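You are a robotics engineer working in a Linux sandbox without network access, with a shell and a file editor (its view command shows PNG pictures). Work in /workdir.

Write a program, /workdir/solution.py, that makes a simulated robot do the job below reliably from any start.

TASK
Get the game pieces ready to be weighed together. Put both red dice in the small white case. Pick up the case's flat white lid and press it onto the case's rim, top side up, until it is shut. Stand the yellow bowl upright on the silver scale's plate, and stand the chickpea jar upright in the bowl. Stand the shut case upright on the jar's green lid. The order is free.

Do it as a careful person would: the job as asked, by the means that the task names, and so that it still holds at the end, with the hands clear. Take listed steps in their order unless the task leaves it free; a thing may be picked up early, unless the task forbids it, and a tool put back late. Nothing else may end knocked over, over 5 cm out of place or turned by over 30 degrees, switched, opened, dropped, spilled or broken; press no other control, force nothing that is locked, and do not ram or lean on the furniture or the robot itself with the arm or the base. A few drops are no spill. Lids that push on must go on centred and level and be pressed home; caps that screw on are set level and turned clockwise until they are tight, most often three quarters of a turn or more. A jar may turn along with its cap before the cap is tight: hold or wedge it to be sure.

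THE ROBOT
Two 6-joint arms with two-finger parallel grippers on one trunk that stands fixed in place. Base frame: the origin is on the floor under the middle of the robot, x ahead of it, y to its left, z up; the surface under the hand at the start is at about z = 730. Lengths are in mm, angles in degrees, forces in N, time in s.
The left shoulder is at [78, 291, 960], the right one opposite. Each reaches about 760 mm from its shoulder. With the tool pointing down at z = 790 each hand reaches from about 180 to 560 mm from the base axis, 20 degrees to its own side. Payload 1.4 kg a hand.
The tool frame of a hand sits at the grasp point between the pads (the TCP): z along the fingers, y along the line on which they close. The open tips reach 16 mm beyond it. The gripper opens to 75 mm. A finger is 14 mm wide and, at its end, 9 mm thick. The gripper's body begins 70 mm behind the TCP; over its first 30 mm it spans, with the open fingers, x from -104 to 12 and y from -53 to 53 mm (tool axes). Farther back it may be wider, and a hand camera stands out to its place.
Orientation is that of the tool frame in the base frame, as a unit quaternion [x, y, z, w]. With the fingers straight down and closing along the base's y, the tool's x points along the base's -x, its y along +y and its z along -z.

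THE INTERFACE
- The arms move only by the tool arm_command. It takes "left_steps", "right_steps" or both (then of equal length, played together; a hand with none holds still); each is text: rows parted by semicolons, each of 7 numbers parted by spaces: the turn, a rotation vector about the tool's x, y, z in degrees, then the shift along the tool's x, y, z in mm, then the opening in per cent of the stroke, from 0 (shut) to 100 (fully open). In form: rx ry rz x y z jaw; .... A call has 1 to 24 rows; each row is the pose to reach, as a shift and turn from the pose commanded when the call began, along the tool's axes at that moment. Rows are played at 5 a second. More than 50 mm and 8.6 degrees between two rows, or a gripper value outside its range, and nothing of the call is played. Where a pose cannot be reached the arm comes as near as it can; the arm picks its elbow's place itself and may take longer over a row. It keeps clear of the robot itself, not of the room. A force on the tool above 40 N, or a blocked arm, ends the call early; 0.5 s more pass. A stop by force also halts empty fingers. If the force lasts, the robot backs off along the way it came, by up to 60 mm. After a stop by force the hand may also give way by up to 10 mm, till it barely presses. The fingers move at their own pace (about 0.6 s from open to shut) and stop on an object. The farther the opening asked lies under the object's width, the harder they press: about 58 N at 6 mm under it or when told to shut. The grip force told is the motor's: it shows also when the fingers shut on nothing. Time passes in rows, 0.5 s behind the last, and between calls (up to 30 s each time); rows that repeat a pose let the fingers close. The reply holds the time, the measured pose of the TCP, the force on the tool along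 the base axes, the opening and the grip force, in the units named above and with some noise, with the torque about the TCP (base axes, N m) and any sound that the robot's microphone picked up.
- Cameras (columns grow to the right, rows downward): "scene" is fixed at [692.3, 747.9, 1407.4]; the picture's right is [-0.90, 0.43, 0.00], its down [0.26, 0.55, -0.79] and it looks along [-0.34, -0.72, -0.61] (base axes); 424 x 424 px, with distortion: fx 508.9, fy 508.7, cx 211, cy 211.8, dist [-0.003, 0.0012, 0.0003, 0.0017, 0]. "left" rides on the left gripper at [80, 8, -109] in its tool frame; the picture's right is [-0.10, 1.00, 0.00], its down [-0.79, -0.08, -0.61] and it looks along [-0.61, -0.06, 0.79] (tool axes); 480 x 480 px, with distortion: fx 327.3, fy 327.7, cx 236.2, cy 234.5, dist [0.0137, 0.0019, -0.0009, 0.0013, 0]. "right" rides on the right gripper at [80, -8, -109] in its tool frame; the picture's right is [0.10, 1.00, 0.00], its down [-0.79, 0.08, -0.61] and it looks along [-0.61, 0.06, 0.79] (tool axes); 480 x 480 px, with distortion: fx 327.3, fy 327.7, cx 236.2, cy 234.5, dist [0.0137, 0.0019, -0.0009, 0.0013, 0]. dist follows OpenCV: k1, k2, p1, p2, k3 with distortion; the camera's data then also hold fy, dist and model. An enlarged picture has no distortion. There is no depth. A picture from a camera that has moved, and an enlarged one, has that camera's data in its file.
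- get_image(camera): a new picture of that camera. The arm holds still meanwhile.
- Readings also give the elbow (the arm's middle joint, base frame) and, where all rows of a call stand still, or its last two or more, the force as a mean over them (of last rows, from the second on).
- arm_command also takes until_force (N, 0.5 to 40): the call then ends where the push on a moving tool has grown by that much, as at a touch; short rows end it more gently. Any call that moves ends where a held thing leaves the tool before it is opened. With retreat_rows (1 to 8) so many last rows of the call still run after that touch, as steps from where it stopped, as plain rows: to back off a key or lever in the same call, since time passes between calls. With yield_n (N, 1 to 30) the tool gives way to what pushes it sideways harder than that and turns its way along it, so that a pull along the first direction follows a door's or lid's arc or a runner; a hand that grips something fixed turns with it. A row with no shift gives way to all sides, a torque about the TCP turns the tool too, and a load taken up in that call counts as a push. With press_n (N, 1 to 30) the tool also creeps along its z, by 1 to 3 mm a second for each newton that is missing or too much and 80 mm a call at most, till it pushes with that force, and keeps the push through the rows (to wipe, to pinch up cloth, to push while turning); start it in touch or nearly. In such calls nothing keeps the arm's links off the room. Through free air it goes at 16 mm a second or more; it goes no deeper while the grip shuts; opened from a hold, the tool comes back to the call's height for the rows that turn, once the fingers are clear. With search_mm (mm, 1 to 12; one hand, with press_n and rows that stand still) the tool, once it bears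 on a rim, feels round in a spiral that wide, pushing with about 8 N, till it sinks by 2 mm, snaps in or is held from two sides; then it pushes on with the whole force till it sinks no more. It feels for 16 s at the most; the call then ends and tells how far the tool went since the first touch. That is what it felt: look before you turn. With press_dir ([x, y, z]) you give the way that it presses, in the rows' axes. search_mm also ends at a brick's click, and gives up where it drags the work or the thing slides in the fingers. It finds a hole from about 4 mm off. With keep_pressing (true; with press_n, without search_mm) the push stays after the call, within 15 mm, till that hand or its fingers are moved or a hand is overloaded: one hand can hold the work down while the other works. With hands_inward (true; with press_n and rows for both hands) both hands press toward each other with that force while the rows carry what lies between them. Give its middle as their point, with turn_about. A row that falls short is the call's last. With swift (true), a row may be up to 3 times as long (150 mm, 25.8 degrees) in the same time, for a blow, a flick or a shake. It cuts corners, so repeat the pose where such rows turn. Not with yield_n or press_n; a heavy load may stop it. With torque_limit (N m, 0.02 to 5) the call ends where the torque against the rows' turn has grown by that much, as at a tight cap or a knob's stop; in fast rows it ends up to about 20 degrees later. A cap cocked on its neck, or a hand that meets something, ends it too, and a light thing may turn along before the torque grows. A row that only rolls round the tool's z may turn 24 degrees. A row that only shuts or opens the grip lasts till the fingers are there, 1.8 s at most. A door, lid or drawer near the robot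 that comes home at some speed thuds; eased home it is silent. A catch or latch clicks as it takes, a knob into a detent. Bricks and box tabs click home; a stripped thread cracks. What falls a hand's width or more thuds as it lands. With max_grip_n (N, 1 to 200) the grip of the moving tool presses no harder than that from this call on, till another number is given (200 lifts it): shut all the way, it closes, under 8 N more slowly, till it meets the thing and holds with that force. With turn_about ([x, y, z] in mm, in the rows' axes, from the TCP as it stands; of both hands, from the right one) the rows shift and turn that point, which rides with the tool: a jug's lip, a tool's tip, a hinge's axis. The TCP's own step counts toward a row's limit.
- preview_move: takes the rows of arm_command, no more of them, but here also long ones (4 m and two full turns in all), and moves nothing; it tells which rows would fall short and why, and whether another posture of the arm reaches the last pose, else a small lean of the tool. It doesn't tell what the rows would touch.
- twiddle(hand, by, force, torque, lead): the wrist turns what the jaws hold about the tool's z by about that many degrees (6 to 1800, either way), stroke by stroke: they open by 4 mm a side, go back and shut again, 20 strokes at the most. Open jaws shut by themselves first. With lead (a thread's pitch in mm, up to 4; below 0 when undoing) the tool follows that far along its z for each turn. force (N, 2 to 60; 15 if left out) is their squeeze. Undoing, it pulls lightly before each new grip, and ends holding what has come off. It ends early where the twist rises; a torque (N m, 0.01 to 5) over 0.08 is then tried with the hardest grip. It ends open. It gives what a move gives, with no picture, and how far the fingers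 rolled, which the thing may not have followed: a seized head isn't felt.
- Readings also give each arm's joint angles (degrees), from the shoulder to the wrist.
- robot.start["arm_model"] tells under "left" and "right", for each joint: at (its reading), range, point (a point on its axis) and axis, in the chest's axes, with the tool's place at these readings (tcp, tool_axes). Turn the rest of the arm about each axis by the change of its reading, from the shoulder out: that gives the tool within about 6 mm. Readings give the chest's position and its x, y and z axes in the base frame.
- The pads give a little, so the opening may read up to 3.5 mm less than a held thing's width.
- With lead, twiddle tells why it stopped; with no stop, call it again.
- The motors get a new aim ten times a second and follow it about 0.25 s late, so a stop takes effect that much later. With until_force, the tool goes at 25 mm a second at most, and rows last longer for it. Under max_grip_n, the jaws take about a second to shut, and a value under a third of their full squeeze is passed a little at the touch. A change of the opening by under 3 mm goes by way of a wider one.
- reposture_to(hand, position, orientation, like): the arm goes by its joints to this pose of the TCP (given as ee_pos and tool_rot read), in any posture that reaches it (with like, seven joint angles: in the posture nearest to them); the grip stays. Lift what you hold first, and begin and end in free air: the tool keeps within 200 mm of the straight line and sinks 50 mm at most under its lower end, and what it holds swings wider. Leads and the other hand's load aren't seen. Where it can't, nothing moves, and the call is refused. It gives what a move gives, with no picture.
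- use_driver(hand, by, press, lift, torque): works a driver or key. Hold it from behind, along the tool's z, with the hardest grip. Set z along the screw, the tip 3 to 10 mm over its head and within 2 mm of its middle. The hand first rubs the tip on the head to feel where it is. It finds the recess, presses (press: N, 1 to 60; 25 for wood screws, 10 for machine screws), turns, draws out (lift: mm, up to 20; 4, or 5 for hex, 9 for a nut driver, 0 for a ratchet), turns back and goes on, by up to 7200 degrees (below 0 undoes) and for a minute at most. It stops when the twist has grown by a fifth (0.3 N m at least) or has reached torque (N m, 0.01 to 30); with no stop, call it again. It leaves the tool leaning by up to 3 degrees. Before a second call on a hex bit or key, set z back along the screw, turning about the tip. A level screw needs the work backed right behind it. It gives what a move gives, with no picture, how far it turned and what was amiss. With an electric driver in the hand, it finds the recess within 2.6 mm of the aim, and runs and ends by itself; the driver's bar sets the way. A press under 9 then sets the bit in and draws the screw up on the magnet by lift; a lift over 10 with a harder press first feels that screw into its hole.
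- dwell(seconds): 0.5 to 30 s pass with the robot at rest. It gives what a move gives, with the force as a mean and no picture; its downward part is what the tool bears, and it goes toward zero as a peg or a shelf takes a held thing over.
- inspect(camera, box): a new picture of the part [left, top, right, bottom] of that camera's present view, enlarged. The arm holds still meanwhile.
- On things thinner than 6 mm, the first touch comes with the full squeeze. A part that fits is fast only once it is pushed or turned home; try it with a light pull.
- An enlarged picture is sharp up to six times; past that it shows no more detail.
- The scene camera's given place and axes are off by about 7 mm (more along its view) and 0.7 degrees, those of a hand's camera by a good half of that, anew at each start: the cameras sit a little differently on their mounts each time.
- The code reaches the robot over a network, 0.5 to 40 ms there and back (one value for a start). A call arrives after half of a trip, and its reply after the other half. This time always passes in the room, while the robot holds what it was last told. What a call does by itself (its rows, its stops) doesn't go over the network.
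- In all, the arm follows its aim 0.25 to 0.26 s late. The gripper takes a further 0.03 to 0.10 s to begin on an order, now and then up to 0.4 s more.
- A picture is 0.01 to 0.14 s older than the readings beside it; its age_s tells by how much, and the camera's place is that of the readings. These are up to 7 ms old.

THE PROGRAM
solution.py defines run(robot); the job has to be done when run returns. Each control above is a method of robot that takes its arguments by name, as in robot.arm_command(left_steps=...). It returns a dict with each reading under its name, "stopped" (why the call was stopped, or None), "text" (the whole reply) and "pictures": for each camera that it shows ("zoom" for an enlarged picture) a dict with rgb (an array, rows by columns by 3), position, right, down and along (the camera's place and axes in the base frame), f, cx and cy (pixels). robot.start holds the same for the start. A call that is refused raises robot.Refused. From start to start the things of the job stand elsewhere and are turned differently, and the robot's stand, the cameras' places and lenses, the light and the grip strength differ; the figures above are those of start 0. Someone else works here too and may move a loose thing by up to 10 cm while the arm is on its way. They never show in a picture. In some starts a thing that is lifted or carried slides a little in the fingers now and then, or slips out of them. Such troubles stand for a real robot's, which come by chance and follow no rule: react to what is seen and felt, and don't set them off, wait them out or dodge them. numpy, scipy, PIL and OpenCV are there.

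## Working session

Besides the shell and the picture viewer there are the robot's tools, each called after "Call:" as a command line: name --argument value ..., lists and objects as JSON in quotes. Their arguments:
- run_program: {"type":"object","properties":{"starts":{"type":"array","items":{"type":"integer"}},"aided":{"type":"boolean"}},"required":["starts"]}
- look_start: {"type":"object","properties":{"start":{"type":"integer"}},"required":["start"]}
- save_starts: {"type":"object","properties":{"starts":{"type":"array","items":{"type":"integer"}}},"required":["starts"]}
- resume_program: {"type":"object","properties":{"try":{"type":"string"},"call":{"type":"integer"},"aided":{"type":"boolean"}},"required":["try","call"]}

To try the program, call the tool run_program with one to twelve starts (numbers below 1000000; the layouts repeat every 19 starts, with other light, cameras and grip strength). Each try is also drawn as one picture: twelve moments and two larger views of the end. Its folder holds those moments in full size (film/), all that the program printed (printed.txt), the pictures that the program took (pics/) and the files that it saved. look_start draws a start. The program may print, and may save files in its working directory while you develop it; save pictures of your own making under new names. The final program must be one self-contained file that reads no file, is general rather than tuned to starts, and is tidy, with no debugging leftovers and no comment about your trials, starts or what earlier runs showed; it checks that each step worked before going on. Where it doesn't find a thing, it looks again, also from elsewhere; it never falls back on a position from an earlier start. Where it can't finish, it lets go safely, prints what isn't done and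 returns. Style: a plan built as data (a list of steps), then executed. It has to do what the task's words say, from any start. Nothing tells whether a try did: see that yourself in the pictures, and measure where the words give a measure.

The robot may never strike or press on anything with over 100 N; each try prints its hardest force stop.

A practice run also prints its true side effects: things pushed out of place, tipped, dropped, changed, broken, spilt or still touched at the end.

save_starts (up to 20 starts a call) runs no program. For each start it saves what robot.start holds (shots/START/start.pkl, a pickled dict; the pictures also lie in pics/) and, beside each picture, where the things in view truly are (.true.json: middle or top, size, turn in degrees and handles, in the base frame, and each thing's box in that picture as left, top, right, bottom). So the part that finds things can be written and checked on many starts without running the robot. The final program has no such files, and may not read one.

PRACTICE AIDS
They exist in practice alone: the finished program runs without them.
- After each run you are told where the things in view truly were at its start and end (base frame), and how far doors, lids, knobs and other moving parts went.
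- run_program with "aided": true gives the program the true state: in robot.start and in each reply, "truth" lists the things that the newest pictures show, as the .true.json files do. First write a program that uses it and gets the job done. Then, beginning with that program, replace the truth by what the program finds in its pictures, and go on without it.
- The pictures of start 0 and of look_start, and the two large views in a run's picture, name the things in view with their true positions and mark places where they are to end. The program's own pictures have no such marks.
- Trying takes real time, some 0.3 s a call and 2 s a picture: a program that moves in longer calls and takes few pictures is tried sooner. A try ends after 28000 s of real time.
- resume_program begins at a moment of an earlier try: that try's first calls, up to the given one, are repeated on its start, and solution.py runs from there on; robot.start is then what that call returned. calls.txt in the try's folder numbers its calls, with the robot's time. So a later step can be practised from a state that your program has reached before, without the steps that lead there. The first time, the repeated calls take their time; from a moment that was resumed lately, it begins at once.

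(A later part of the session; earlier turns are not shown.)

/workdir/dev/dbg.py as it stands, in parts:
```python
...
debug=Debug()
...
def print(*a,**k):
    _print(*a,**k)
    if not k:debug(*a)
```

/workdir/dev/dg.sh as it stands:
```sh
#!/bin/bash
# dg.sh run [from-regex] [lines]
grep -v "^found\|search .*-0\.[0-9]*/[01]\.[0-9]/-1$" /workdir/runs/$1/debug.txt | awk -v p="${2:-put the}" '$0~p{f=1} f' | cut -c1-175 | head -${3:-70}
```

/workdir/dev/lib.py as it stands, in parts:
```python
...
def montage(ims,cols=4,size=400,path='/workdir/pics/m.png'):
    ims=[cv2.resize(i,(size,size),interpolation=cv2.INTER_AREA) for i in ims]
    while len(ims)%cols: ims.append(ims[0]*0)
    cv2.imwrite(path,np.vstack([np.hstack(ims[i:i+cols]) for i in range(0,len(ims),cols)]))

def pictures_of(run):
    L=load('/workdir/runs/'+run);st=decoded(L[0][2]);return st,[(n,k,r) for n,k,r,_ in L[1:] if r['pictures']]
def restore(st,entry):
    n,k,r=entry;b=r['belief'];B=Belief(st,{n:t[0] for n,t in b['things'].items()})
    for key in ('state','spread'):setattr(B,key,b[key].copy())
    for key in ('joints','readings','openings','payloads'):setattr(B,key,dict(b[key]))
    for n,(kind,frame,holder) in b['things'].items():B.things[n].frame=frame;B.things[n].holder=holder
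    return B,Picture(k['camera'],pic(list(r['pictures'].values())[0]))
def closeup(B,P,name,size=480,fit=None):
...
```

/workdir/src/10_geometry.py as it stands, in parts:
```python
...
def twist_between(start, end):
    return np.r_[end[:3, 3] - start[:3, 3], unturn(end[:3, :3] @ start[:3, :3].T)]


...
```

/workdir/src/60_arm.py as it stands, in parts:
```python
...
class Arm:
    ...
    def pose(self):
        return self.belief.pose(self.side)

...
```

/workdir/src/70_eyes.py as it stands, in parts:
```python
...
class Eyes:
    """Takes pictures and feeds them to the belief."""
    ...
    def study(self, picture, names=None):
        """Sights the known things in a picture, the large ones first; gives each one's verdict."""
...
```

Call:
run_program --starts '[20,21,24,27,30,33,34,35,36,22,31,32]' --aided true

```text
start 20: the program ran to its end; ended at 332 s after 316 calls; force stops 0; side effects: none; picture: runs/018_start20/film.png
truly, at the start (base frame, mm): dice middle [447.0, -85.0, 738.0], turned 146.0 degrees; small case middle [416.0, -215.0, 765.0], turned 162.0 degrees; dice middle [479.0, -16.0, 738.0], turned -151.0 degrees; bowl middle [550.0, -281.0, 758.0], turned 25.0 degrees; kitchen scale pan top [647.0, -21.0, 748.0], turned -90.0 degrees; chickpea jar middle [418.0, 277.0, 784.0], turned 75.0 degrees; chickpea jar lid middle [418.0, 277.0, 834.0], turned 75.0 degrees; small case lid middle [420.0, 0.0, 735.0], turned -90.0 degrees; kitchen scale tare button middle [543.0, -76.0, 749.0], slid to -0.0 (shut 0.0, open 2.0)
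truly, at the end (base frame, mm): small case middle [654.0, -22.0, 902.0], turned -158.0 degrees; bowl middle [654.0, -21.0, 776.0], turned -6.0 degrees; chickpea jar middle [655.0, -23.0, 809.0], turned 24.0 degrees; chickpea jar lid middle [655.0, -23.0, 859.0], turned 24.0 degrees
truly, parts that move: kitchen scale tare button slides from 0 (shut) to 2 (open) mm: -0 at the start, -0 to -0 on the way, -0 at the end
put the first die in the case
put the second die in the case
press the lid onto the case
stand the bowl on the scale
stand the jar in the bowl
stand the case on the jar
the job is done

start 21: the program ran to its end; ended at 452 s after 446 calls; force stops 0; side effects: none; picture: runs/018_start21/film.png
truly, at the start (base frame, mm): dice middle [378.0, -119.0, 738.0], turned 159.0 degrees; small case middle [324.0, -57.0, 765.0], turned 17.0 degrees; dice middle [279.0, 55.0, 738.0], turned 111.0 degrees; bowl middle [453.0, -367.0, 758.0], turned 41.0 degrees; kitchen scale pan top [572.0, -145.0, 748.0], turned -135.0 degrees; chickpea jar middle [462.0, 138.0, 784.0], turned 108.0 degrees; chickpea jar lid middle [462.0, 138.0, 834.0], turned 108.0 degrees; small case lid middle [426.0, 30.0, 735.0], turned -135.0 degrees; kitchen scale tare button middle [460.0, -110.0, 749.0], slid to -0.0 (shut 0.0, open 2.0); kitchen scale middle [559.0, -132.0, 739.0], turned -135.0 degrees
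truly, at the end (base frame, mm): small case middle [582.0, -136.0, 902.0], turned 23.0 degrees; bowl middle [575.0, -142.0, 776.0], turned 88.0 degrees; kitchen scale pan top [572.0, -145.0, 748.0], turned -135.0 degrees; chickpea jar middle [578.0, -140.0, 809.0], turned 81.0 degrees; chickpea jar lid middle [578.0, -140.0, 859.0], turned 81.0 degrees; small case lid middle [582.0, -136.0, 937.0], turned -158.0 degrees
truly, parts that move: kitchen scale tare button slides from 0 (shut) to 2 (open) mm: -0 at the start, -0 to -0 on the way, -0 at the end
put the first die in the case
put the second die in the case
  trouble: the die 2 is not where it was
put the second die in the case
  trouble: the die 2 is not where it was
put the second die in the case
  trouble: the die 2 is not where it was
put the second die in the case
press the lid onto the case
stand the bowl on the scale
stand the jar in the bowl
  trouble: the jar is not where it was
stand the jar in the bowl
stand the case on the jar
  trouble: the case stands badly on the jar
stand the case on the jar
the job is done

start 24: the program ran to its end; ended at 331 s after 320 calls; force stops 0; side effects: none; picture: runs/018_start24/film.png
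truly, at the start (base frame, mm): dice middle [422.0, -190.0, 738.0], turned 121.0 degrees; small case middle [509.0, -198.0, 765.0], turned 179.0 degrees; dice middle [303.0, -24.0, 738.0], turned 161.0 degrees; bowl middle [627.0, -306.0, 758.0], turned 179.0 degrees; kitchen scale pan top [657.0, -15.0, 748.0], turned -90.0 degrees; chickpea jar middle [525.0, 255.0, 784.0], turned 5.0 degrees; chickpea jar lid middle [525.0, 255.0, 834.0], turned 5.0 degrees; small case lid middle [430.0, 6.0, 735.0], turned -90.0 degrees; kitchen scale tare button middle [553.0, -70.0, 749.0], slid to -0.0 (shut 0.0, open 2.0)
truly, at the end (base frame, mm): small case middle [658.0, -14.0, 902.0], turned -159.0 degrees; bowl middle [661.0, -14.0, 776.0], turned 179.0 degrees; chickpea jar middle [662.0, -13.0, 809.0], turned -27.0 degrees; chickpea jar lid middle [662.0, -13.0, 859.0], turned -27.0 degrees
truly, parts that move: kitchen scale tare button slides from 0 (shut) to 2 (open) mm: -0 at the start, -0 to -0 on the way, -0 at the end
put the first die in the case
put the second die in the case
press the lid onto the case
stand the bowl on the scale
stand the jar in the bowl
stand the case on the jar
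the job is done

start 27: the program ran to its end; ended at 339 s after 363 calls; force stops 0; side effects: none; picture: runs/018_start27/film.png
truly, at the start (base frame, mm): dice middle [251.0, -331.0, 738.0], turned 46.0 degrees; small case middle [399.0, -258.0, 765.0], turned 172.0 degrees; dice middle [364.0, -326.0, 738.0], turned -130.0 degrees; bowl middle [284.0, -533.0, 758.0], turned -66.0 degrees; kitchen scale pan top [485.0, -507.0, 748.0], turned -180.0 degrees; chickpea jar middle [678.0, -184.0, 784.0], turned 93.0 degrees; chickpea jar lid middle [678.0, -184.0, 834.0], turned 93.0 degrees; kitchen scale tare button middle [430.0, -403.0, 749.0], slid to -0.0 (shut 0.0, open 2.0); small case lid middle [506.0, -280.0, 735.0], turned -180.0 degrees; kitchen scale middle [485.0, -489.0, 739.0], turned -180.0 degrees
truly, at the end (base frame, mm): small case middle [490.0, -512.0, 902.0], turned 158.0 degrees; bowl middle [487.0, -508.0, 776.0], turned -34.0 degrees; kitchen scale pan top [485.0, -507.0, 748.0], turned -180.0 degrees; chickpea jar middle [490.0, -510.0, 809.0], turned 50.0 degrees; chickpea jar lid middle [490.0, -510.0, 859.0], turned 50.0 degrees; small case lid middle [490.0, -512.0, 937.0], turned 158.0 degrees; kitchen scale tare button middle [430.0, -403.0, 749.0], slid to -0.0 (shut 0.0, open 2.0); kitchen scale middle [485.0, -489.0, 739.0], turned -180.0 degrees
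truly, parts that move: kitchen scale tare button slides from 0 (shut) to 2 (open) mm: -0 at the start, -0 to -0 on the way, -0 at the end
put the first die in the case
put the second die in the case
press the lid onto the case
  trouble: the lid did not snap home
press the lid onto the case
stand the bowl on the scale
  trouble: the bowl is not where it was
stand the bowl on the scale
stand the jar in the bowl
stand the case on the jar
the job is done

start 30: the program ran to its end; ended at 322 s after 317 calls; force stops 0; side effects: none; picture: runs/018_start30/film.png
truly, at the start (base frame, mm): dice middle [413.0, -124.0, 738.0], turned 162.0 degrees; small case middle [363.0, -148.0, 765.0], turned -40.0 degrees; dice middle [340.0, -25.0, 738.0], turned -100.0 degrees; bowl middle [415.0, -385.0, 758.0], turned -93.0 degrees; kitchen scale pan top [648.0, -183.0, 748.0], turned -135.0 degrees; chickpea jar middle [473.0, 93.0, 784.0], turned -125.0 degrees; chickpea jar lid middle [473.0, 93.0, 834.0], turned -125.0 degrees; small case lid middle [503.0, -8.0, 735.0], turned -135.0 degrees; kitchen scale tare button middle [536.0, -148.0, 749.0], slid to -0.0 (shut 0.0, open 2.0); kitchen scale middle [636.0, -170.0, 739.0], turned -135.0 degrees
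truly, at the end (base frame, mm): dice middle [649.0, -194.0, 878.0], turned 45.0 degrees; small case middle [648.0, -184.0, 902.0], turned -76.0 degrees; dice middle [648.0, -178.0, 878.0], turned -170.0 degrees; bowl middle [647.0, -182.0, 776.0], turned -117.0 degrees; kitchen scale pan top [648.0, -183.0, 748.0], turned -135.0 degrees; chickpea jar middle [644.0, -183.0, 809.0], turned -158.0 degrees; chickpea jar lid middle [644.0, -183.0, 859.0], turned -158.0 degrees
truly, parts that move: kitchen scale tare button slides from 0 (shut) to 2 (open) mm: -0 at the start, -0 to -0 on the way, -0 at the end
put the first die in the case
put the second die in the case
press the lid onto the case
stand the bowl on the scale
stand the jar in the bowl
stand the case on the jar
  trouble: the case did not come down where it should
stand the case on the jar
the job is done

start 33: the program ran to its end; ended at 262 s after 294 calls; force stops 0; side effects: white case/cap is still touched; picture: runs/018_start33/film.png
truly, at the start (base frame, mm): dice middle [472.0, -109.0, 738.0], turned -103.0 degrees; small case middle [417.0, 17.0, 765.0], turned 37.0 degrees; dice middle [394.0, 77.0, 738.0], turned -127.0 degrees; bowl middle [453.0, -311.0, 758.0], turned 130.0 degrees; kitchen scale pan top [712.0, -176.0, 748.0], turned -135.0 degrees; chickpea jar middle [626.0, 121.0, 784.0], turned 90.0 degrees; chickpea jar lid middle [626.0, 121.0, 834.0], turned 90.0 degrees; kitchen scale tare button middle [600.0, -141.0, 749.0], slid to -0.0 (shut 0.0, open 2.0); small case lid middle [566.0, -1.0, 735.0], turned -135.0 degrees
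truly, at the end (base frame, mm): small case middle [245.0, -425.0, 948.0], turned -30.0 degrees; bowl middle [451.0, -337.0, 758.0], turned 132.0 degrees; kitchen scale pan top [712.0, -176.0, 748.0], turned -135.0 degrees; chickpea jar middle [626.0, 121.0, 784.0], turned 90.0 degrees; chickpea jar lid middle [626.0, 121.0, 834.0], turned 90.0 degrees; small case lid middle [261.0, -434.0, 977.0], turned 151.0 degrees
truly, parts that move: kitchen scale tare button slides from 0 (shut) to 2 (open) mm: -0 at the start, -0 to -0 on the way, -0 at the end
put the first die in the case
put the second die in the case
press the lid onto the case
  trouble: the lid did not snap home
press the lid onto the case
  trouble: the lid did not snap home
press the lid onto the case
  trouble: the case is not where it was
press the lid onto the case
  trouble: the lid did not come down where it should
press the lid onto the case
  trouble: the lid did not come down where it should
press the lid onto the case
  trouble: the lid did not come down where it should
stand the bowl on the scale
  trouble: the lid did not come down where it should
stand the bowl on the scale
  trouble: the lid did not come down where it should
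stand the bowl on the scale
  trouble: the lid did not come down where it should
stand the bowl on the scale
  trouble: the lid did not come down where it should
stand the bowl on the scale
  trouble: the lid did not come down where it should
stand the bowl on the scale
  trouble: the lid did not come down where it should
  trouble: the lid did not come down where it should
not done: press the lid onto the case; stand the bowl on the scale; stand the jar in the bowl; stand the case on the jar

start 34: the program ran to its end; ended at 411 s after 396 calls; force stops 0; side effects: none; picture: runs/018_start34/film.png
truly, at the start (base frame, mm): dice middle [379.0, 20.0, 738.0], turned -128.0 degrees; small case middle [402.0, -32.0, 765.0], turned -120.0 degrees; dice middle [477.0, 54.0, 738.0], turned 9.0 degrees; bowl middle [472.0, -193.0, 758.0], turned -79.0 degrees; kitchen scale pan top [690.0, -27.0, 748.0], turned -135.0 degrees; chickpea jar middle [551.0, 292.0, 784.0], turned -26.0 degrees; chickpea jar lid middle [551.0, 292.0, 834.0], turned -26.0 degrees; small case lid middle [544.0, 149.0, 735.0], turned -135.0 degrees; kitchen scale tare button middle [578.0, 8.0, 749.0], slid to -0.0 (shut 0.0, open 2.0)
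truly, at the end (base frame, mm): small case middle [682.0, -23.0, 902.0], turned -155.0 degrees; bowl middle [681.0, -27.0, 776.0], turned -35.0 degrees; kitchen scale pan top [690.0, -27.0, 748.0], turned -135.0 degrees; chickpea jar middle [684.0, -28.0, 809.0], turned -53.0 degrees; chickpea jar lid middle [684.0, -28.0, 859.0], turned -53.0 degrees
truly, parts that move: kitchen scale tare button slides from 0 (shut) to 2 (open) mm: -0 at the start, -0 to -0 on the way, -0 at the end
put the first die in the case
put the second die in the case
press the lid onto the case
  trouble: the lid did not snap home
press the lid onto the case
stand the bowl on the scale
  trouble: the bowl is not where it was
stand the bowl on the scale
stand the jar in the bowl
stand the case on the jar
the job is done

start 35: the program ran to its end; ended at 468 s after 480 calls; force stops 0; side effects: none; picture: runs/018_start35/film.png
truly, at the start (base frame, mm): dice middle [211.0, -37.0, 738.0], turned -32.0 degrees; small case middle [320.0, -84.0, 765.0], turned 56.0 degrees; dice middle [424.0, -69.0, 738.0], turned -119.0 degrees; bowl middle [463.0, -339.0, 758.0], turned -117.0 degrees; kitchen scale pan top [591.0, -126.0, 748.0], turned -135.0 degrees; chickpea jar middle [550.0, 153.0, 784.0], turned -124.0 degrees; chickpea jar lid middle [550.0, 153.0, 834.0], turned -124.0 degrees; small case lid middle [445.0, 50.0, 735.0], turned -135.0 degrees; kitchen scale tare button middle [479.0, -91.0, 749.0], slid to -0.0 (shut 0.0, open 2.0); kitchen scale middle [578.0, -113.0, 739.0], turned -135.0 degrees
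truly, at the end (base frame, mm): small case middle [601.0, -126.0, 902.0], turned 18.0 degrees; bowl middle [594.0, -128.0, 776.0], turned -136.0 degrees; kitchen scale pan top [591.0, -126.0, 748.0], turned -135.0 degrees; chickpea jar middle [597.0, -129.0, 809.0], turned -148.0 degrees; chickpea jar lid middle [597.0, -129.0, 859.0], turned -148.0 degrees
truly, parts that move: kitchen scale tare button slides from 0 (shut) to 2 (open) mm: -0 at the start, -0 to -0 on the way, -0 at the end
put the first die in the case
put the second die in the case
press the lid onto the case
  trouble: the lid did not snap home
press the lid onto the case
  trouble: the lid did not snap home
press the lid onto the case
  trouble: the lid did not snap home
press the lid onto the case
  trouble: the lid did not snap home
press the lid onto the case
stand the bowl on the scale
stand the jar in the bowl
stand the case on the jar
the job is done

start 36: the program ran to its end; ended at 399 s after 368 calls; force stops 1, the hardest at 40 N; side effects: none; picture: runs/018_start36/film.png
truly, at the start (base frame, mm): dice middle [397.0, -42.0, 738.0], turned -159.0 degrees; small case middle [364.0, 37.0, 765.0], turned 122.0 degrees; dice middle [416.0, 195.0, 738.0], turned 170.0 degrees; bowl middle [368.0, -243.0, 758.0], turned 15.0 degrees; kitchen scale pan top [658.0, -59.0, 748.0], turned -135.0 degrees; chickpea jar middle [620.0, 268.0, 784.0], turned -39.0 degrees; chickpea jar lid middle [620.0, 268.0, 834.0], turned -39.0 degrees; small case lid middle [512.0, 116.0, 735.0], turned -135.0 degrees; kitchen scale tare button middle [545.0, -25.0, 749.0], slid to -0.0 (shut 0.0, open 2.0)
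truly, at the end (base frame, mm): small case middle [656.0, -65.0, 902.0], turned 22.0 degrees; bowl middle [657.0, -63.0, 776.0], turned 59.0 degrees; kitchen scale pan top [658.0, -59.0, 748.0], turned -135.0 degrees; chickpea jar middle [660.0, -66.0, 809.0], turned -72.0 degrees; chickpea jar lid middle [659.0, -66.0, 859.0], turned -72.0 degrees
truly, parts that move: kitchen scale tare button slides from 0 (shut) to 2 (open) mm: -0 at the start, -0 to -0 on the way, -0 at the end
put the first die in the case
put the second die in the case
  trouble: stopped in row 2 (left hand): the force on the tool passed its limit at 40 N (the readings are from after the stop); the commanded pose is now the measured one
put the second die in the case
press the lid onto the case
stand the bowl on the scale
  trouble: the bowl is not where it was
stand the bowl on the scale
stand the jar in the bowl
stand the case on the jar
the job is done

start 22: the program ran to its end; ended at 380 s after 354 calls; force stops 0; side effects: none; picture: runs/018_start22/film.png
truly, at the start (base frame, mm): dice middle [430.0, -49.0, 738.0], turned -94.0 degrees; small case middle [387.0, -28.0, 765.0], turned 31.0 degrees; dice middle [542.0, 229.0, 738.0], turned -114.0 degrees; bowl middle [528.0, -289.0, 758.0], turned -14.0 degrees; kitchen scale pan top [680.0, -37.0, 748.0], turned -135.0 degrees; chickpea jar middle [759.0, 218.0, 784.0], turned 116.0 degrees; chickpea jar lid middle [759.0, 218.0, 834.0], turned 116.0 degrees; small case lid middle [535.0, 139.0, 735.0], turned -135.0 degrees; kitchen scale tare button middle [568.0, -2.0, 749.0], slid to -0.0 (shut 0.0, open 2.0)
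truly, at the end (base frame, mm): small case middle [682.0, -40.0, 902.0], turned 28.0 degrees; bowl middle [678.0, -38.0, 776.0], turned -11.0 degrees; kitchen scale pan top [680.0, -37.0, 748.0], turned -135.0 degrees; chickpea jar middle [681.0, -40.0, 809.0], turned 91.0 degrees; chickpea jar lid middle [681.0, -40.0, 859.0], turned 91.0 degrees
truly, parts that move: kitchen scale tare button slides from 0 (shut) to 2 (open) mm: -0 at the start, -0 to -0 on the way, -0 at the end
put the first die in the case
  trouble: the die 1 is not where it was
put the first die in the case
put the second die in the case
press the lid onto the case
stand the bowl on the scale
stand the jar in the bowl
stand the case on the jar
the job is done

start 31: the program ran to its end; ended at 356 s after 337 calls; force stops 0; side effects: none; picture: runs/018_start31/film.png
truly, at the start (base frame, mm): dice middle [380.0, -38.0, 738.0], turned 73.0 degrees; small case middle [351.0, -100.0, 765.0], turned -133.0 degrees; dice middle [320.0, -47.0, 738.0], turned -143.0 degrees; bowl middle [395.0, -247.0, 758.0], turned -40.0 degrees; kitchen scale pan top [569.0, -148.0, 748.0], turned -135.0 degrees; chickpea jar middle [597.0, 224.0, 784.0], turned -114.0 degrees; chickpea jar lid middle [597.0, 224.0, 834.0], turned -114.0 degrees; kitchen scale tare button middle [456.0, -114.0, 749.0], slid to -0.0 (shut 0.0, open 2.0); small case lid middle [423.0, 27.0, 735.0], turned -135.0 degrees; kitchen scale middle [556.0, -136.0, 739.0], turned -135.0 degrees
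truly, at the end (base frame, mm): small case middle [565.0, -152.0, 902.0], turned -165.0 degrees; bowl middle [566.0, -151.0, 776.0], turned -52.0 degrees; kitchen scale pan top [569.0, -148.0, 748.0], turned -135.0 degrees; chickpea jar middle [567.0, -153.0, 809.0], turned -146.0 degrees; chickpea jar lid middle [567.0, -153.0, 859.0], turned -146.0 degrees; small case lid middle [565.0, -152.0, 937.0], turned -165.0 degrees
truly, parts that move: kitchen scale tare button slides from 0 (shut) to 2 (open) mm: -0 at the start, -0 to -0 on the way, -0 at the end
put the first die in the case
put the second die in the case
press the lid onto the case
stand the bowl on the scale
stand the jar in the bowl
stand the case on the jar
the job is done

start 32: the program ran to its end; ended at 361 s after 341 calls; force stops 0; side effects: none; picture: runs/018_start32/film.png
truly, at the start (base frame, mm): dice middle [568.0, 93.0, 738.0], turned -67.0 degrees; small case middle [489.0, 23.0, 765.0], turned -126.0 degrees; dice middle [523.0, 300.0, 738.0], turned 150.0 degrees; bowl middle [390.0, -171.0, 758.0], turned -62.0 degrees; kitchen scale pan top [724.0, 7.0, 748.0], turned -135.0 degrees; chickpea jar middle [742.0, 325.0, 784.0], turned 96.0 degrees; chickpea jar lid middle [742.0, 325.0, 834.0], turned 96.0 degrees; small case lid middle [578.0, 183.0, 735.0], turned -135.0 degrees; kitchen scale tare button middle [612.0, 42.0, 749.0], slid to -0.0 (shut 0.0, open 2.0)
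truly, at the end (base frame, mm): small case middle [703.0, 18.0, 902.0], turned -151.0 degrees; bowl middle [697.0, 17.0, 776.0], turned -34.0 degrees; kitchen scale pan top [724.0, 7.0, 748.0], turned -135.0 degrees; chickpea jar middle [700.0, 16.0, 809.0], turned 70.0 degrees; chickpea jar lid middle [700.0, 16.0, 859.0], turned 70.0 degrees
truly, parts that move: kitchen scale tare button slides from 0 (shut) to 2 (open) mm: -0 at the start, -0 to -0 on the way, -0 at the end
put the first die in the case
put the second die in the case
press the lid onto the case
stand the bowl on the scale
stand the jar in the bowl
stand the case on the jar
the job is done
```

```bash
cd /workdir/dev; ./dg.sh 018_start33 "press the lid" 75
```

```text
press the lid onto the case
pick lid right [581.3  30.2 748.9  14.5  -0.    6.   -0. ]
   #44 r jar+0.92/0.3/1 lid-0.48/1.0/-1 (again)+0.86/1.0/1
   #45 r lid+0.81/1.0/1
   #46 r lid+0.76/1.0/3
   #47 r lid+0.77/1.0/2
  at grasp [-0.7 -0.6 -1.6 -0.3  0.4 -0.1] [7.2 3.9 3.3]
   TRUTH lid [566, -1, 735] yaw -135 tilt 0 err [ 2.4 -1.2 -0. ]
   bear 2 1.4 [4.7 1.9 6.3] []
   touch 0.7
  width 40.0
   #48 r lid+0.75/0.9/0
   #49 r lid+0.56/0.9/2
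   TRUTH lid [565, -1, 766] yaw -135 tilt 0 err [ 1.8 -1.2  1.2]
   #50 r lid+0.78/0.9/2 case-0.44/0.8/-1 (again)-0.52/0.8/-1
   #51 r case+0.63/0.8/4
   #52 r lid+0.54/0.9/1
   #53 r lid+0.78/0.9/0 case+0.59/0.7/4
   #54 r case+0.54/0.8/1
   #55 r lid+0.60/0.9/1
   #56 s lid+0.72/0.7/2 case+0.57/0.7/8
   #57 r lid+0.73/0.9/0 case+0.54/0.7/4
   #58 r case+0.61/0.7/1
   #59 r lid+0.52/0.9/1
   TRUTH case [418, 16, 765] yaw 38 tilt 0 err [ 1.7 -2.2  0.3] | lid [419, 15, 816] yaw -142 tilt 1 err [ 1.1 -0.9  1.5]
   lower 7 [-1.  -1.5 -4.  -0.4  0.4 -0. ] [-0.5 -0.7  3.4]
   bear 6 3.6 [-0.3  0.2 14.7] []
   TRUTH lid [418, 20, 804] yaw -142 tilt 2 err [-0.3 -2.  -1.6] | case [418, 19, 766] yaw 38 tilt 4 err [ 1.7 -5.2 -0.7]
  trouble: the lid did not snap home
   #60 s scale+0.98/1.0/9 bowl+0.90/1.0/2 jar+0.92/1.0/0 lid+0.52/0.7/1 case-0.48/0.8/-1 (again)+0.68/0.8/3
press the lid onto the case
   #61 r lid+0.72/0.9/0 case+0.53/0.8/3
   #62 r case+0.56/0.8/2
   #63 r lid+0.63/0.9/1
   #64 r lid+0.74/0.9/1 case-0.48/0.8/-1 (again)-0.57/0.8/-1
   #65 r case+0.64/0.8/4
   #66 r lid+0.64/0.9/1
   #67 s lid+0.89/0.6/3 case+0.52/0.7/7
   #68 r lid+0.76/0.9/0 case+0.55/0.7/2
   #69 r case+0.65/0.7/1
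   #70 r lid+0.62/0.9/1
   TRUTH case [414, 14, 765] yaw 38 tilt 0 err [ 2.1 -2.2  0.3] | lid [414, 13, 816] yaw -141 tilt 1 err [ 1.9 -1.8  1.2]
   lower 5 [-1.  -1.5 -4.1 -0.5  0.2  0. ] [2.4 1.1 4.1]
   bear 7 4.3 [ 0.9  0.8 15.9] []
   TRUTH lid [413, 18, 804] yaw -141 tilt 2 err [ 0.2 -3.1 -2.2] | case [413, 17, 766] yaw 38 tilt 4 err [ 3.1 -5.2 -0.7]
  HEARD snap
  trouble: the lid did not snap home
   #71 s scale+0.98/1.0/8 bowl+0.88/1.0/1 jar+0.93/1.0/0 lid-0.42/0.6/-1 (again)-0.42/0.6/-1 case-0.34/0.8/-1 (again)-0.39/0.8/-1
   #72 s case-0.38/0.8/-1 (again)-0.44/0.8/-1
   #73 s search case+0.58/0.5/4
   #75 s search case+0.60/0.5/3
press the lid onto the case
   #77 r lid+0.83/0.9/0 case-0.47/0.8/-1 (again)-0.44/0.8/-1
   #78 r case-0.48/0.8/-1 (again)-0.48/0.8/-1
   #79 r lid+0.55/0.9/1
   #80 s case-0.13/0.9/-1 (again)-0.27/0.9/-1
  trouble: the case is not where it was
   #81 s scale+0.98/1.0/8 bowl+0.88/1.0/1 jar+0.93/1.0/0 lid+0.51/0.6/1
   #82 r lid+0.83/0.9/0
   #83 r search case+0.64/0.3/4
press the lid onto the case
   #84 s lid+0.80/0.9/1
   #85 r scale+0.70/0.8/1 lid+0.65/0.9/0
   #86 r lid+0.66/0.9/3
   TRUTH lid [464, 17, 801] yaw -178 tilt 4 err [ 1.4 -2.7 -0.3]
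   lower 1 [ -4.  -13.  -65.9  -2.2   3.1  -1.4] [-5.1 -3.7  8.4]
   bear 0 0.0 [-5.1 -3.7  8.4] ['snap']
   TRUTH lid [464, 17, 801] yaw -178 tilt 4 err [ 1.4 -2.7 -0.3]
  trouble: the lid did not come down where it should
   #87 s scale+0.98/1.0/8 bowl+0.88/1.0/1 jar+0.92/1.0/0 lid+0.53/0.9/2
   STALE case [466.0, 19.0, 766.0] 3 [ 11.4 625.3]
press the lid onto the case
   #88 s lid+0.73/0.9/5
   #89 r scale+0.67/0.8/0 lid+0.59/0.9/0
   #90 r lid+0.53/0.9/0
```

```bash
cd /workdir/dev; for s in 35 34 27; do echo == $s; ./dg.sh 018_start$s "press the lid" 200 | awk '/stand the bowl/{exit} {print}' | grep -v "^   #"; done
```

```text
== 35
press the lid onto the case
pick lid left [458.9 -33.3 747.5 -11.9  -0.   30.   -0. ]
  at grasp [ 0.1 -0.7 -0.3  0.1 -0.1 -0.1] [-0.4 -0.5  1.6]
   TRUTH lid [445, 50, 735] yaw -135 tilt 0 err [ 0.3 -3.5 -0. ]
   bear 2 1.9 [-0.3  0.1  5.9] []
   touch -1.2
  width 57.3
   TRUTH lid [446, 51, 764] yaw -135 tilt 0 err [-0.9 -4.3  1. ]
   TRUTH case [320, -84, 765] yaw 56 tilt 0 err [-1.  -3.7  0.3] | lid [321, -83, 812] yaw -124 tilt 1 err [-3.  -4.   2.3]
   lower 6 [ 1.  -0.5 -5.2 -0.1 -0.1 -0.1] [-1.3  3.3  2.4]
   bear 7 3.5 [ 0.1  0.  15.8] []
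   TRUTH lid [317, -81, 805] yaw -124 tilt 1 err [-2.4 -3.5 -1.3] | case [318, -82, 766] yaw 56 tilt 5 err [ 1.  -5.7 -0.7]
  trouble: the lid did not snap home
press the lid onto the case
   TRUTH case [320, -84, 765] yaw 56 tilt 0 err [-1.  -3.4  0.3] | lid [323, -83, 816] yaw -123 tilt 1 err [-3.8 -4.   1.6]
   lower 10 [ 0.1  1.  -4.2  0.3 -0.   0. ] [ 3.7 -4.1  4.7]
   bear 7 3.1 [ 2.7 -3.8 17.8] []
   TRUTH lid [322, -84, 805] yaw -123 tilt 0 err [-4.  -3.4 -1.9] | case [319, -84, 765] yaw 56 tilt 1 err [-0.  -3.4  0.3]
  trouble: the lid did not snap home
press the lid onto the case
   TRUTH case [320, -84, 765] yaw 56 tilt 0 err [-2.2 -3.2  0.3] | lid [317, -84, 816] yaw -124 tilt 0 err [ 0.6 -3.1  1.6]
   lower 5 [-0.4  0.3 -4.7  0.1  0.  -0.1] [ 1.8 -1.6  4.4]
   bear 7 5.0 [ 0.4 -0.5 14.8] []
   TRUTH lid [319, -84, 804] yaw -125 tilt 5 err [-0.2 -3.3 -2.3] | case [321, -84, 766] yaw 56 tilt 1 err [-3.2 -3.2 -0.7]
  trouble: the lid did not snap home
press the lid onto the case
   TRUTH case [320, -84, 765] yaw 57 tilt 0 err [-1.9 -3.8  0.3] | lid [321, -84, 817] yaw -124 tilt 0 err [-2.6 -4.3  0.5]
   lower 8 [ 2.2 -0.3 -2.9 -0.1 -0.4 -0. ] [ 4.5 -6.6  3.8]
   bear 7 3.0 [ 1.8 -3.9 15.3] []
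   TRUTH lid [317, -81, 805] yaw -123 tilt 1 err [-1.6 -4.3 -2.9] | case [318, -82, 766] yaw 57 tilt 5 err [ 0.1 -5.8 -0.7]
  trouble: the lid did not snap home
press the lid onto the case
   TRUTH case [320, -83, 765] yaw 57 tilt 0 err [-2.  -4.5  0.3] | lid [322, -84, 816] yaw -123 tilt 1 err [-4.2 -4.  -0.9]
   lower 6 [ 0.8 -0.8 -2.5 -0.  -0.1 -0. ] [ 2.7 -3.1  1.8]
  HEARD snap
   bear 6 7.5 [ 4.5 -5.3 10.9] ['snap']
   TRUTH lid [320, -82, 800] yaw -124 tilt 1 err [-3.3 -4.4 -2.8] | case [320, -82, 765] yaw 56 tilt 1 err [-2.  -5.5  0.3]
   bear 0 0.0 [ 4.5 -5.3 10.9] ['snap']
   TRUTH lid [322, -85, 800] yaw -124 tilt 0  | case [322, -85, 765] yaw 56 tilt 0 err [-4.  -2.5  0.3]
== 34
press the lid onto the case
pick lid left [505.7 -17.5 748.3 -27.6   0.   22.    0. ]
  at grasp [ 0.5 -0.7  0.3 -0.3 -0.6  0.3] [-6.9  2.6  0.8]
   TRUTH lid [544, 149, 735] yaw -135 tilt 0 err [ 1.1 -3.4 -0. ]
   bear 2 3.8 [0.  1.2 4.1] []
   touch -3.6
  width 57.6
   TRUTH lid [546, 149, 771] yaw -135 tilt 0 err [ 1.8 -3.3 -0.2]
   TRUTH case [400, -35, 765] yaw -121 tilt 0 err [ 1.2 -3.   0.3] | lid [400, -35, 818] yaw -120 tilt 0 err [ 1.5 -3.3 -0.7]
   lower 7 [-1.3  1.6 -2.9  0.3  0.2 -0.1] [-2.5  3.6  1.7]
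   bear 6 4.3 [ 0.2  0.3 14.1] []
   TRUTH lid [402, -37, 804] yaw -120 tilt 2 err [-0.1 -3.6 -3.5] | case [402, -36, 766] yaw -121 tilt 4 err [-0.8 -2.  -0.7]
  trouble: the lid did not snap home
press the lid onto the case
   TRUTH case [400, -35, 765] yaw -121 tilt 0 err [ 0.5 -3.6  0.3] | lid [398, -33, 815] yaw -121 tilt 1 err [ 1.5 -4.   1.5]
   lower 10 [-0.8  1.8  0.6  0.3  0.3 -0.1] [-8.6  9.1  0.7]
  HEARD snap
   bear 5 3.3 [-1.5  0.4 11.3] ['snap']
   TRUTH lid [401, -36, 800] yaw -120 tilt 0 err [-0.3 -4.3 -1.9] | case [401, -36, 765] yaw -121 tilt 0 err [-0.5 -2.6  0.3]
   bear 0 0.0 [-1.5  0.4 11.3] ['snap']
   TRUTH lid [401, -36, 800] yaw -120 tilt 0  | case [401, -36, 765] yaw -121 tilt 0 err [-0.5 -2.6  0.3]
== 27
press the lid onto the case
pick lid right [442.4   2.7 747.5  -3.6  -0.   30.   -0. ]
  at grasp [ 0.6 -0.2  0.5  0.1 -0.2 -0.2] [-5.6  0.7  1.7]
   TRUTH lid [506, -280, 735] yaw -180 tilt 0 err [-2.2  0.9 -0. ]
   bear 2 0.9 [-0.2 -1.   4.4] []
   touch -0.9
  width 39.9
   TRUTH lid [506, -281, 764] yaw 180 tilt 1 err [-2.3  1.4  1.5]
   TRUTH case [398, -258, 765] yaw 172 tilt 0 err [-2.6  1.4  0.3] | lid [395, -259, 817] yaw 173 tilt 1 err [-0.1  2.3  0.7]
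   lower 6 [-1.2  1.  -4.1 -0.   0.2  0. ] [0.5 0.3 5.3]
   bear 5 1.6 [ 0.5  1.2 14.8] []
   TRUTH lid [396, -259, 806] yaw 173 tilt 1 err [ 0.1  2.1 -1.5] | case [399, -258, 766] yaw 172 tilt 1 err [-3.6  1.4 -0.7]
  trouble: the lid did not snap home
press the lid onto the case
   TRUTH case [398, -258, 765] yaw 172 tilt 0 err [-2.7  1.2  0.3] | lid [398, -258, 819] yaw 173 tilt 1 err [-2.4  1.5 -0.6]
   lower 5 [ 0.7 -0.   0.3 -0.  -0.2  0. ] [ 2.1 -0.4  0.9]
  HEARD snap
   bear 6 3.9 [-1.1  0.2 11.1] ['snap']
   TRUTH lid [397, -258, 800] yaw 173 tilt 1 err [-1.8  1.  -2.1] | case [396, -258, 765] yaw 172 tilt 0 err [-0.7  1.2  0.3]
   bear 0 0.0 [-1.1  0.2 11.1] ['snap']
   TRUTH lid [396, -258, 800] yaw 173 tilt 0  | case [396, -258, 765] yaw 172 tilt 0 err [-0.7  1.2  0.3]
```

```bash
cd /workdir/dev; cat rec.py; cat x_lid.py; cat calls.py; ./dg.sh 018_start35 "press the lid" 45
```

```text
import time, pickle, cv2, numpy as np
class Rec:
    """Development wrapper that logs every call."""
    def __init__(s,robot):
        s._r=robot; s.start=robot.start; s.Refused=robot.Refused; s.f=open('log.pkl','wb'); s.note=None; s.count=0; s.t0=time.time()
        s._dump('start',{},robot.start)
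    def _dump(s,name,k,r):
        r=dict(r); r['pictures']={c:{**p,'rgb':cv2.imencode('.png',p['rgb'])[1]} for c,p in r.get('pictures',{}).items()}
        B=getattr(s,'belief',None)
        if B is not None and r['pictures']:
            r['belief']=dict(state=B.state,spread=B.spread.astype('f8'),joints=B.joints,readings=B.readings,openings=B.openings,payloads=B.payloads,things={n:(t.kind,t.frame,t.holder) for n,t in B.things.items()})
        pickle.dump((name,k,r,s.note),s.f); s.f.flush()
    def __getattr__(s,name):
        if name=='belief':return None
        def call(**k):
            if time.time()-s.t0>2400:raise SystemError('dev time limit')
            r=getattr(s._r,name)(**k); s.count+=bool(r['pictures']); s._dump(name,k,r); return r
        return call
def load(path):
    out=[]
    with open(path+'/log.pkl','rb') as f:
        while True:
            try: out.append(pickle.load(f))
            except (EOFError,pickle.UnpicklingError): return out
def pic(p):
    return {**p,'rgb':cv2.imdecode(p['rgb'],1)}
exec(open('/workdir/dev/x_aided.py').read().split('def run(')[0])
def run(robot):
    J=Job(robot);B=J.belief
    lk=J.eyes.look;J.eyes.look=lambda *a:{k:True for k in lk(*a)}
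    global debug;debug=lambda *a:0
    for n,f in truth_poses(robot.start['truth']).items(): B.put(n,f,STANDING*1)
    for v in J.eyes.views.values(): J.eyes.study(v)
    for a in J.arms.values(): J.park(a)
    T=lambda: Target([B.pose('case')@upright(UP*LID_SEAT,y) for y in (0,180)],50)
    arm,g=J.choose('lid',B.pose('lid'),T(),'case');print('lid',arm.side,arm.polar(B.pose('lid')@g.frame))
    J.pick(arm,'lid',g);goal=J.hold_over(arm,T,'case')
    def rel(t):
        r=inverse(B.pose('case'))@B.pose('lid');tr={x['name']:x for x in robot.get_image(camera='scene')['truth']};s=''
        if 'small case' in tr and 'small case lid' in tr:
            c,l=tr['small case'],tr['small case lid'];s=(turn(-UP*c['yaw'])@(np.array(l['centre'])-c['centre']),l['yaw']-c['yaw'],l['tilt'],l['foot_top_z'],c['centre'],c['tilt'])
        print(t,'bel',r[:3,3],wrapped(heading(r[:3,0]),180).round(1),tilt(r).round(1),'F',arm.force[2],'true',s)
    for off in ((3,0),(0,2.5),(-2,0),(0,-1.5),(1,1),(0,0)):
        G=lambda:shifted(goal(),B.pose('case')[:3,:3]@[*off,0])
        arm.settle(shifted(G(),UP*30),2);J.eyes.look(arm.side,'case','lid');arm.settle(shifted(G(),UP*16),.8);J.eyes.look(arm.side,'case','lid');arm.settle(shifted(G(),UP*15),.8)
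        print('offset',off);rel('hover')
        arm.lower(G(),8,5);rel('touch')
        if -arm.miss(G())[2]<4:
            for push in (8,12,16,20,25):
                arm.lower(G(),8,push);rel(push)
            break
        arm.unload()
    arm.grip(62);arm.glide(shifted(arm.pose(),UP*70));J.eyes.picture(arm.side);rel('end')
from lib import *
# calls.py run first last : the calls of a run, briefly
L=load('/workdir/runs/'+sys.argv[1]);n=0
a,b=(int(sys.argv[2]),int(sys.argv[3])) if len(sys.argv)>2 else (0,10**6)
for i,(name,k,r,_) in enumerate(L):
    if i and r['pictures']:n+=1
    bad='out of reach' in r.get('text','') or r.get('stopped')
    if len(sys.argv)<=2:
        if bad and i:print(i,[ (s,len(v.split(';'))) for s,v in k.items() if 'steps' in s],r['stopped'],r['text'][:420].replace('\n',' '))
    elif a<=i<=b:
        if name!='arm_command':print(i,name,k.get('camera'),'#',n-1);continue
        side='left' if 'left_steps' in k else 'right';rows=k[side+'_steps'].split(';')
        print(i,side[0],len(rows),'|',rows[-1],'|',np.array(r[side+'_ee_pos']),np.array(r[side+'_ft_force']),r[side+'_gripper_width'],np.array(r[side+'_joint angles'])[MOVING].round(),'BAD' if bad else '')
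press the lid onto the case
pick lid left [458.9 -33.3 747.5 -11.9  -0.   30.   -0. ]
   #41 l scale-0.45/0.6/-1 (again)-0.57/0.6/-1 lid+0.94/1.0/0
   #42 l lid+0.72/1.0/1
   #43 l lid+0.84/1.0/0
   #44 l lid+0.69/1.0/0
  at grasp [ 0.1 -0.7 -0.3  0.1 -0.1 -0.1] [-0.4 -0.5  1.6]
   TRUTH lid [445, 50, 735] yaw -135 tilt 0 err [ 0.3 -3.5 -0. ]
   bear 2 1.9 [-0.3  0.1  5.9] []
   touch -1.2
  width 57.3
   #45 l lid+0.73/1.0/0
   #46 l lid+0.70/1.0/1
   TRUTH lid [446, 51, 764] yaw -135 tilt 0 err [-0.9 -4.3  1. ]
   #47 l lid+0.72/1.0/0 case-0.41/0.7/-1 (again)+0.79/0.7/13
   #48 l 
   #49 l lid+0.67/1.0/0
   #50 l scale+0.60/0.2/1 lid+0.70/1.0/0 case-0.36/0.7/-1 (again)-0.38/0.7/-1
   #51 l case-0.49/0.7/-1 (again)-0.44/0.7/-1
   #52 l lid+0.62/1.0/0
   #53 s case-0.39/0.6/-1 (again)+0.85/0.6/11
   #54 l lid+0.69/1.0/0 case+0.69/0.7/2
   #55 l case+0.79/0.8/7
   #56 l lid+0.65/1.0/0
   TRUTH case [320, -84, 765] yaw 56 tilt 0 err [-1.  -3.7  0.3] | lid [321, -83, 812] yaw -124 tilt 1 err [-3.  -4.   2.3]
   lower 6 [ 1.  -0.5 -5.2 -0.1 -0.1 -0.1] [-1.3  3.3  2.4]
   bear 7 3.5 [ 0.1  0.  15.8] []
   TRUTH lid [317, -81, 805] yaw -124 tilt 1 err [-2.4 -3.5 -1.3] | case [318, -82, 766] yaw 56 tilt 5 err [ 1.  -5.7 -0.7]
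  trouble: the lid did not snap home
   #57 s scale+0.87/1.0/5 bowl+0.91/1.0/2 jar+0.96/1.0/1 case+0.74/0.8/2
press the lid onto the case
   #58 l lid+0.74/1.0/0 case-0.43/0.7/-1 (again)+0.68/0.7/10
   #59 l 
   #60 l lid+0.70/1.0/0
   #61 l lid+0.67/1.0/0 case-0.27/0.7/-1 (again)-0.48/0.7/-1
   #62 l case-0.42/0.7/-1 (again)-0.38/0.7/-1
   #63 l lid+0.63/1.0/0
   #64 s case-0.48/0.7/-1 (again)+0.88/0.7/9
   #65 l lid+0.64/1.0/0 case+0.76/0.8/4
   #66 l case+0.69/0.8/2
   #67 l lid+0.62/1.0/0
   TRUTH case [320, -84, 765] yaw 56 tilt 0 err [-1.  -3.4  0.3] | lid [323, -83, 816] yaw -123 tilt 1 err [-3.8 -4.   1.6]
   lower 10 [ 0.1  1.  -4.2  0.3 -0.   0. ] [ 3.7 -4.1  4.7]
   bear 7 3.1 [ 2.7 -3.8 17.8] []
   TRUTH lid [322, -84, 805] yaw -123 tilt 0 err [-4.  -3.4 -1.9] | case [319, -84, 765] yaw 56 tilt 1 err [-0.  -3.4  0.3]
```

```bash
cd /workdir/dev; cat over.py; python3 over.py 018_start35 "[(50,'case'),(51,'case'),(53,'case'),(54,'case'),(55,'case'),(56,'lid'),(62,'case'),(66,'case')]"
```

```text
from lib import *
# over.py run 'list of (index,name)' : closeups after sighting
st,P=pictures_of(sys.argv[1])
if len(sys.argv)<3:print(' '.join(f"{j}{n[0]}{k['camera'][0]}" for j,(n,k,r) in enumerate(P)));sys.exit()
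ims=[]
for j,name in eval(sys.argv[2]):
    B,p=restore(st,P[j]);debug.last=None,0,-1;B.loosen(name,HELD_DRIFT*2 if B.things[name].holder else STANDING);ok=B.sight(p,name)
    print(j,name,ok,debug.last[0] and (round(debug.last[0].quality,2),debug.last[0].count),debug.last[1:]);im=closeup(B,p,name);cv2.putText(im,f'{j} {name}',(5,25),0,.8,(0,0,255),2);ims.append(im)
montage(ims,3,480)
50 case 0.0 (np.float64(0.38), 41) (np.float64(0.6792452830188679), -1)
51 case 0.0 (np.float64(0.49), 49) (np.float64(0.6792452830188679), -1)
53 case 0.0 (np.float64(0.4), 42) (np.float64(0.6333333333333333), -1)
54 case 0.6979166666666666 (np.float64(0.7), 67) (np.float64(0.7380952380952381), np.float64(2.0155475461377175))
55 case 0.84375 (np.float64(0.84), 81) (np.float64(0.7619047619047619), np.float64(4.456695518936255))
56 lid 0.65 (np.float64(0.65), 130) (np.float64(0.971830985915493), np.float64(0.14842077181765975))
62 case 0.0 (np.float64(0.33), 36) (np.float64(0.6792452830188679), -1)
66 case 0.7920792079207921 (np.float64(0.79), 80) (np.float64(0.7906976744186046), np.float64(2.4932042185476493))
```

View /workdir/pics/m.png

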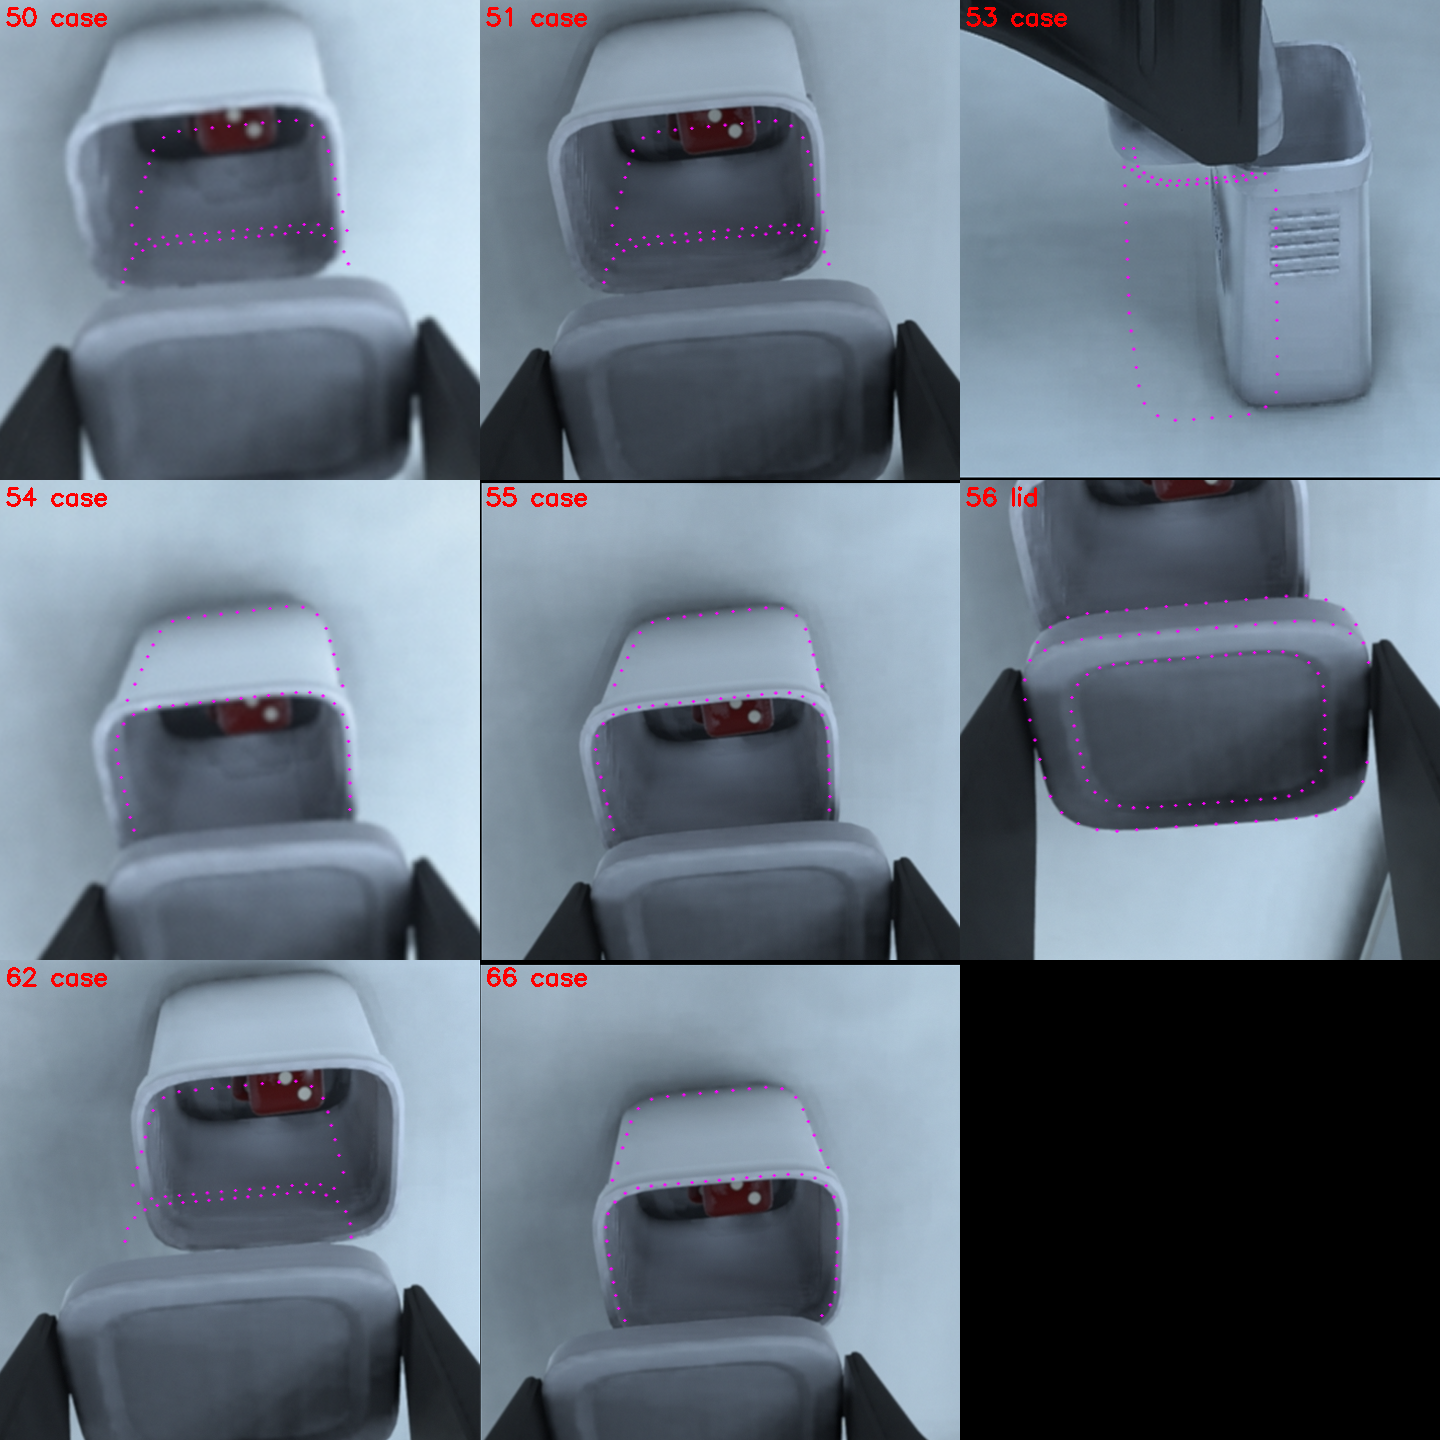

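```bash
cd /workdir/dev; grep -n "def closeup" -A14 lib.py; cat > t_o.py <<'E'
from lib import *
# t_o.py run '[(idx,name)]': before | after Eyes.recognise
import types
st,P=pictures_of(sys.argv[1]);ims=[]
for j,name in eval(sys.argv[2]):
    B,p=restore(st,P[j]);E=Eyes(types.SimpleNamespace(start=st),B)
    a=closeup(B,p,name);before=B.pose(name);debug.notes=[];v=E.study(p,None if P[j][0]=='get_image' else [name]);b=closeup(B,p,name)
    print(j,name,v,twist_between(before,B.pose(name)));cv2.putText(a,f'{j} {name}',(5,25),0,.8,(0,0,255),2);ims+=[a,b]
montage(ims,4,380)
E
python3 t_o.py 018_start35 "[(47,'case'),(58,'case')]"
```

```text
41:def closeup(B,P,name,size=480,fit=None):
42-    sh=open_fingers(B.openings[name]) if name in SIDES else B.things[name].shape
43-    fr=inverse(B.camera(P.camera)[0])@B.pose(name) if fit is None else fit
44-    c=apply(fr,UP*sh.height/2);u=P.project(c);r=1.25*np.hypot(sh.radius,sh.height/2)*P.focus[0]/c[2];k=size/2/r
45-    im=cv2.warpAffine(P.rgb[:,:,::-1],np.array([[k,0,size/2-k*u[0]],[0,k,size/2-k*u[1]]]),(size,size),flags=cv2.INTER_CUBIC)
46-    for t in traces_of(P,sh,fr,B.screens(P.camera,name),50)[0]:
47-        for v in (t.pixels-u)*k+size/2: cv2.circle(im,(int(v[0]*16),int(v[1]*16)),16,(255,0,255),-1,cv2.LINE_AA,4)
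48-    return im
47 case {'scale': None, 'bowl': None, 'jar': None, 'lid': np.float64(0.7205882352941176), 'case': np.float64(0.7931034482758621)} [ 18.26 -10.77   0.     0.     0.     0.07]
58 case {'scale': None, 'bowl': None, 'jar': None, 'lid': np.float64(0.7352941176470589), 'case': np.float64(0.6774193548387096)} [ 12.64 -14.33  -0.    -0.    -0.     0.66]
```

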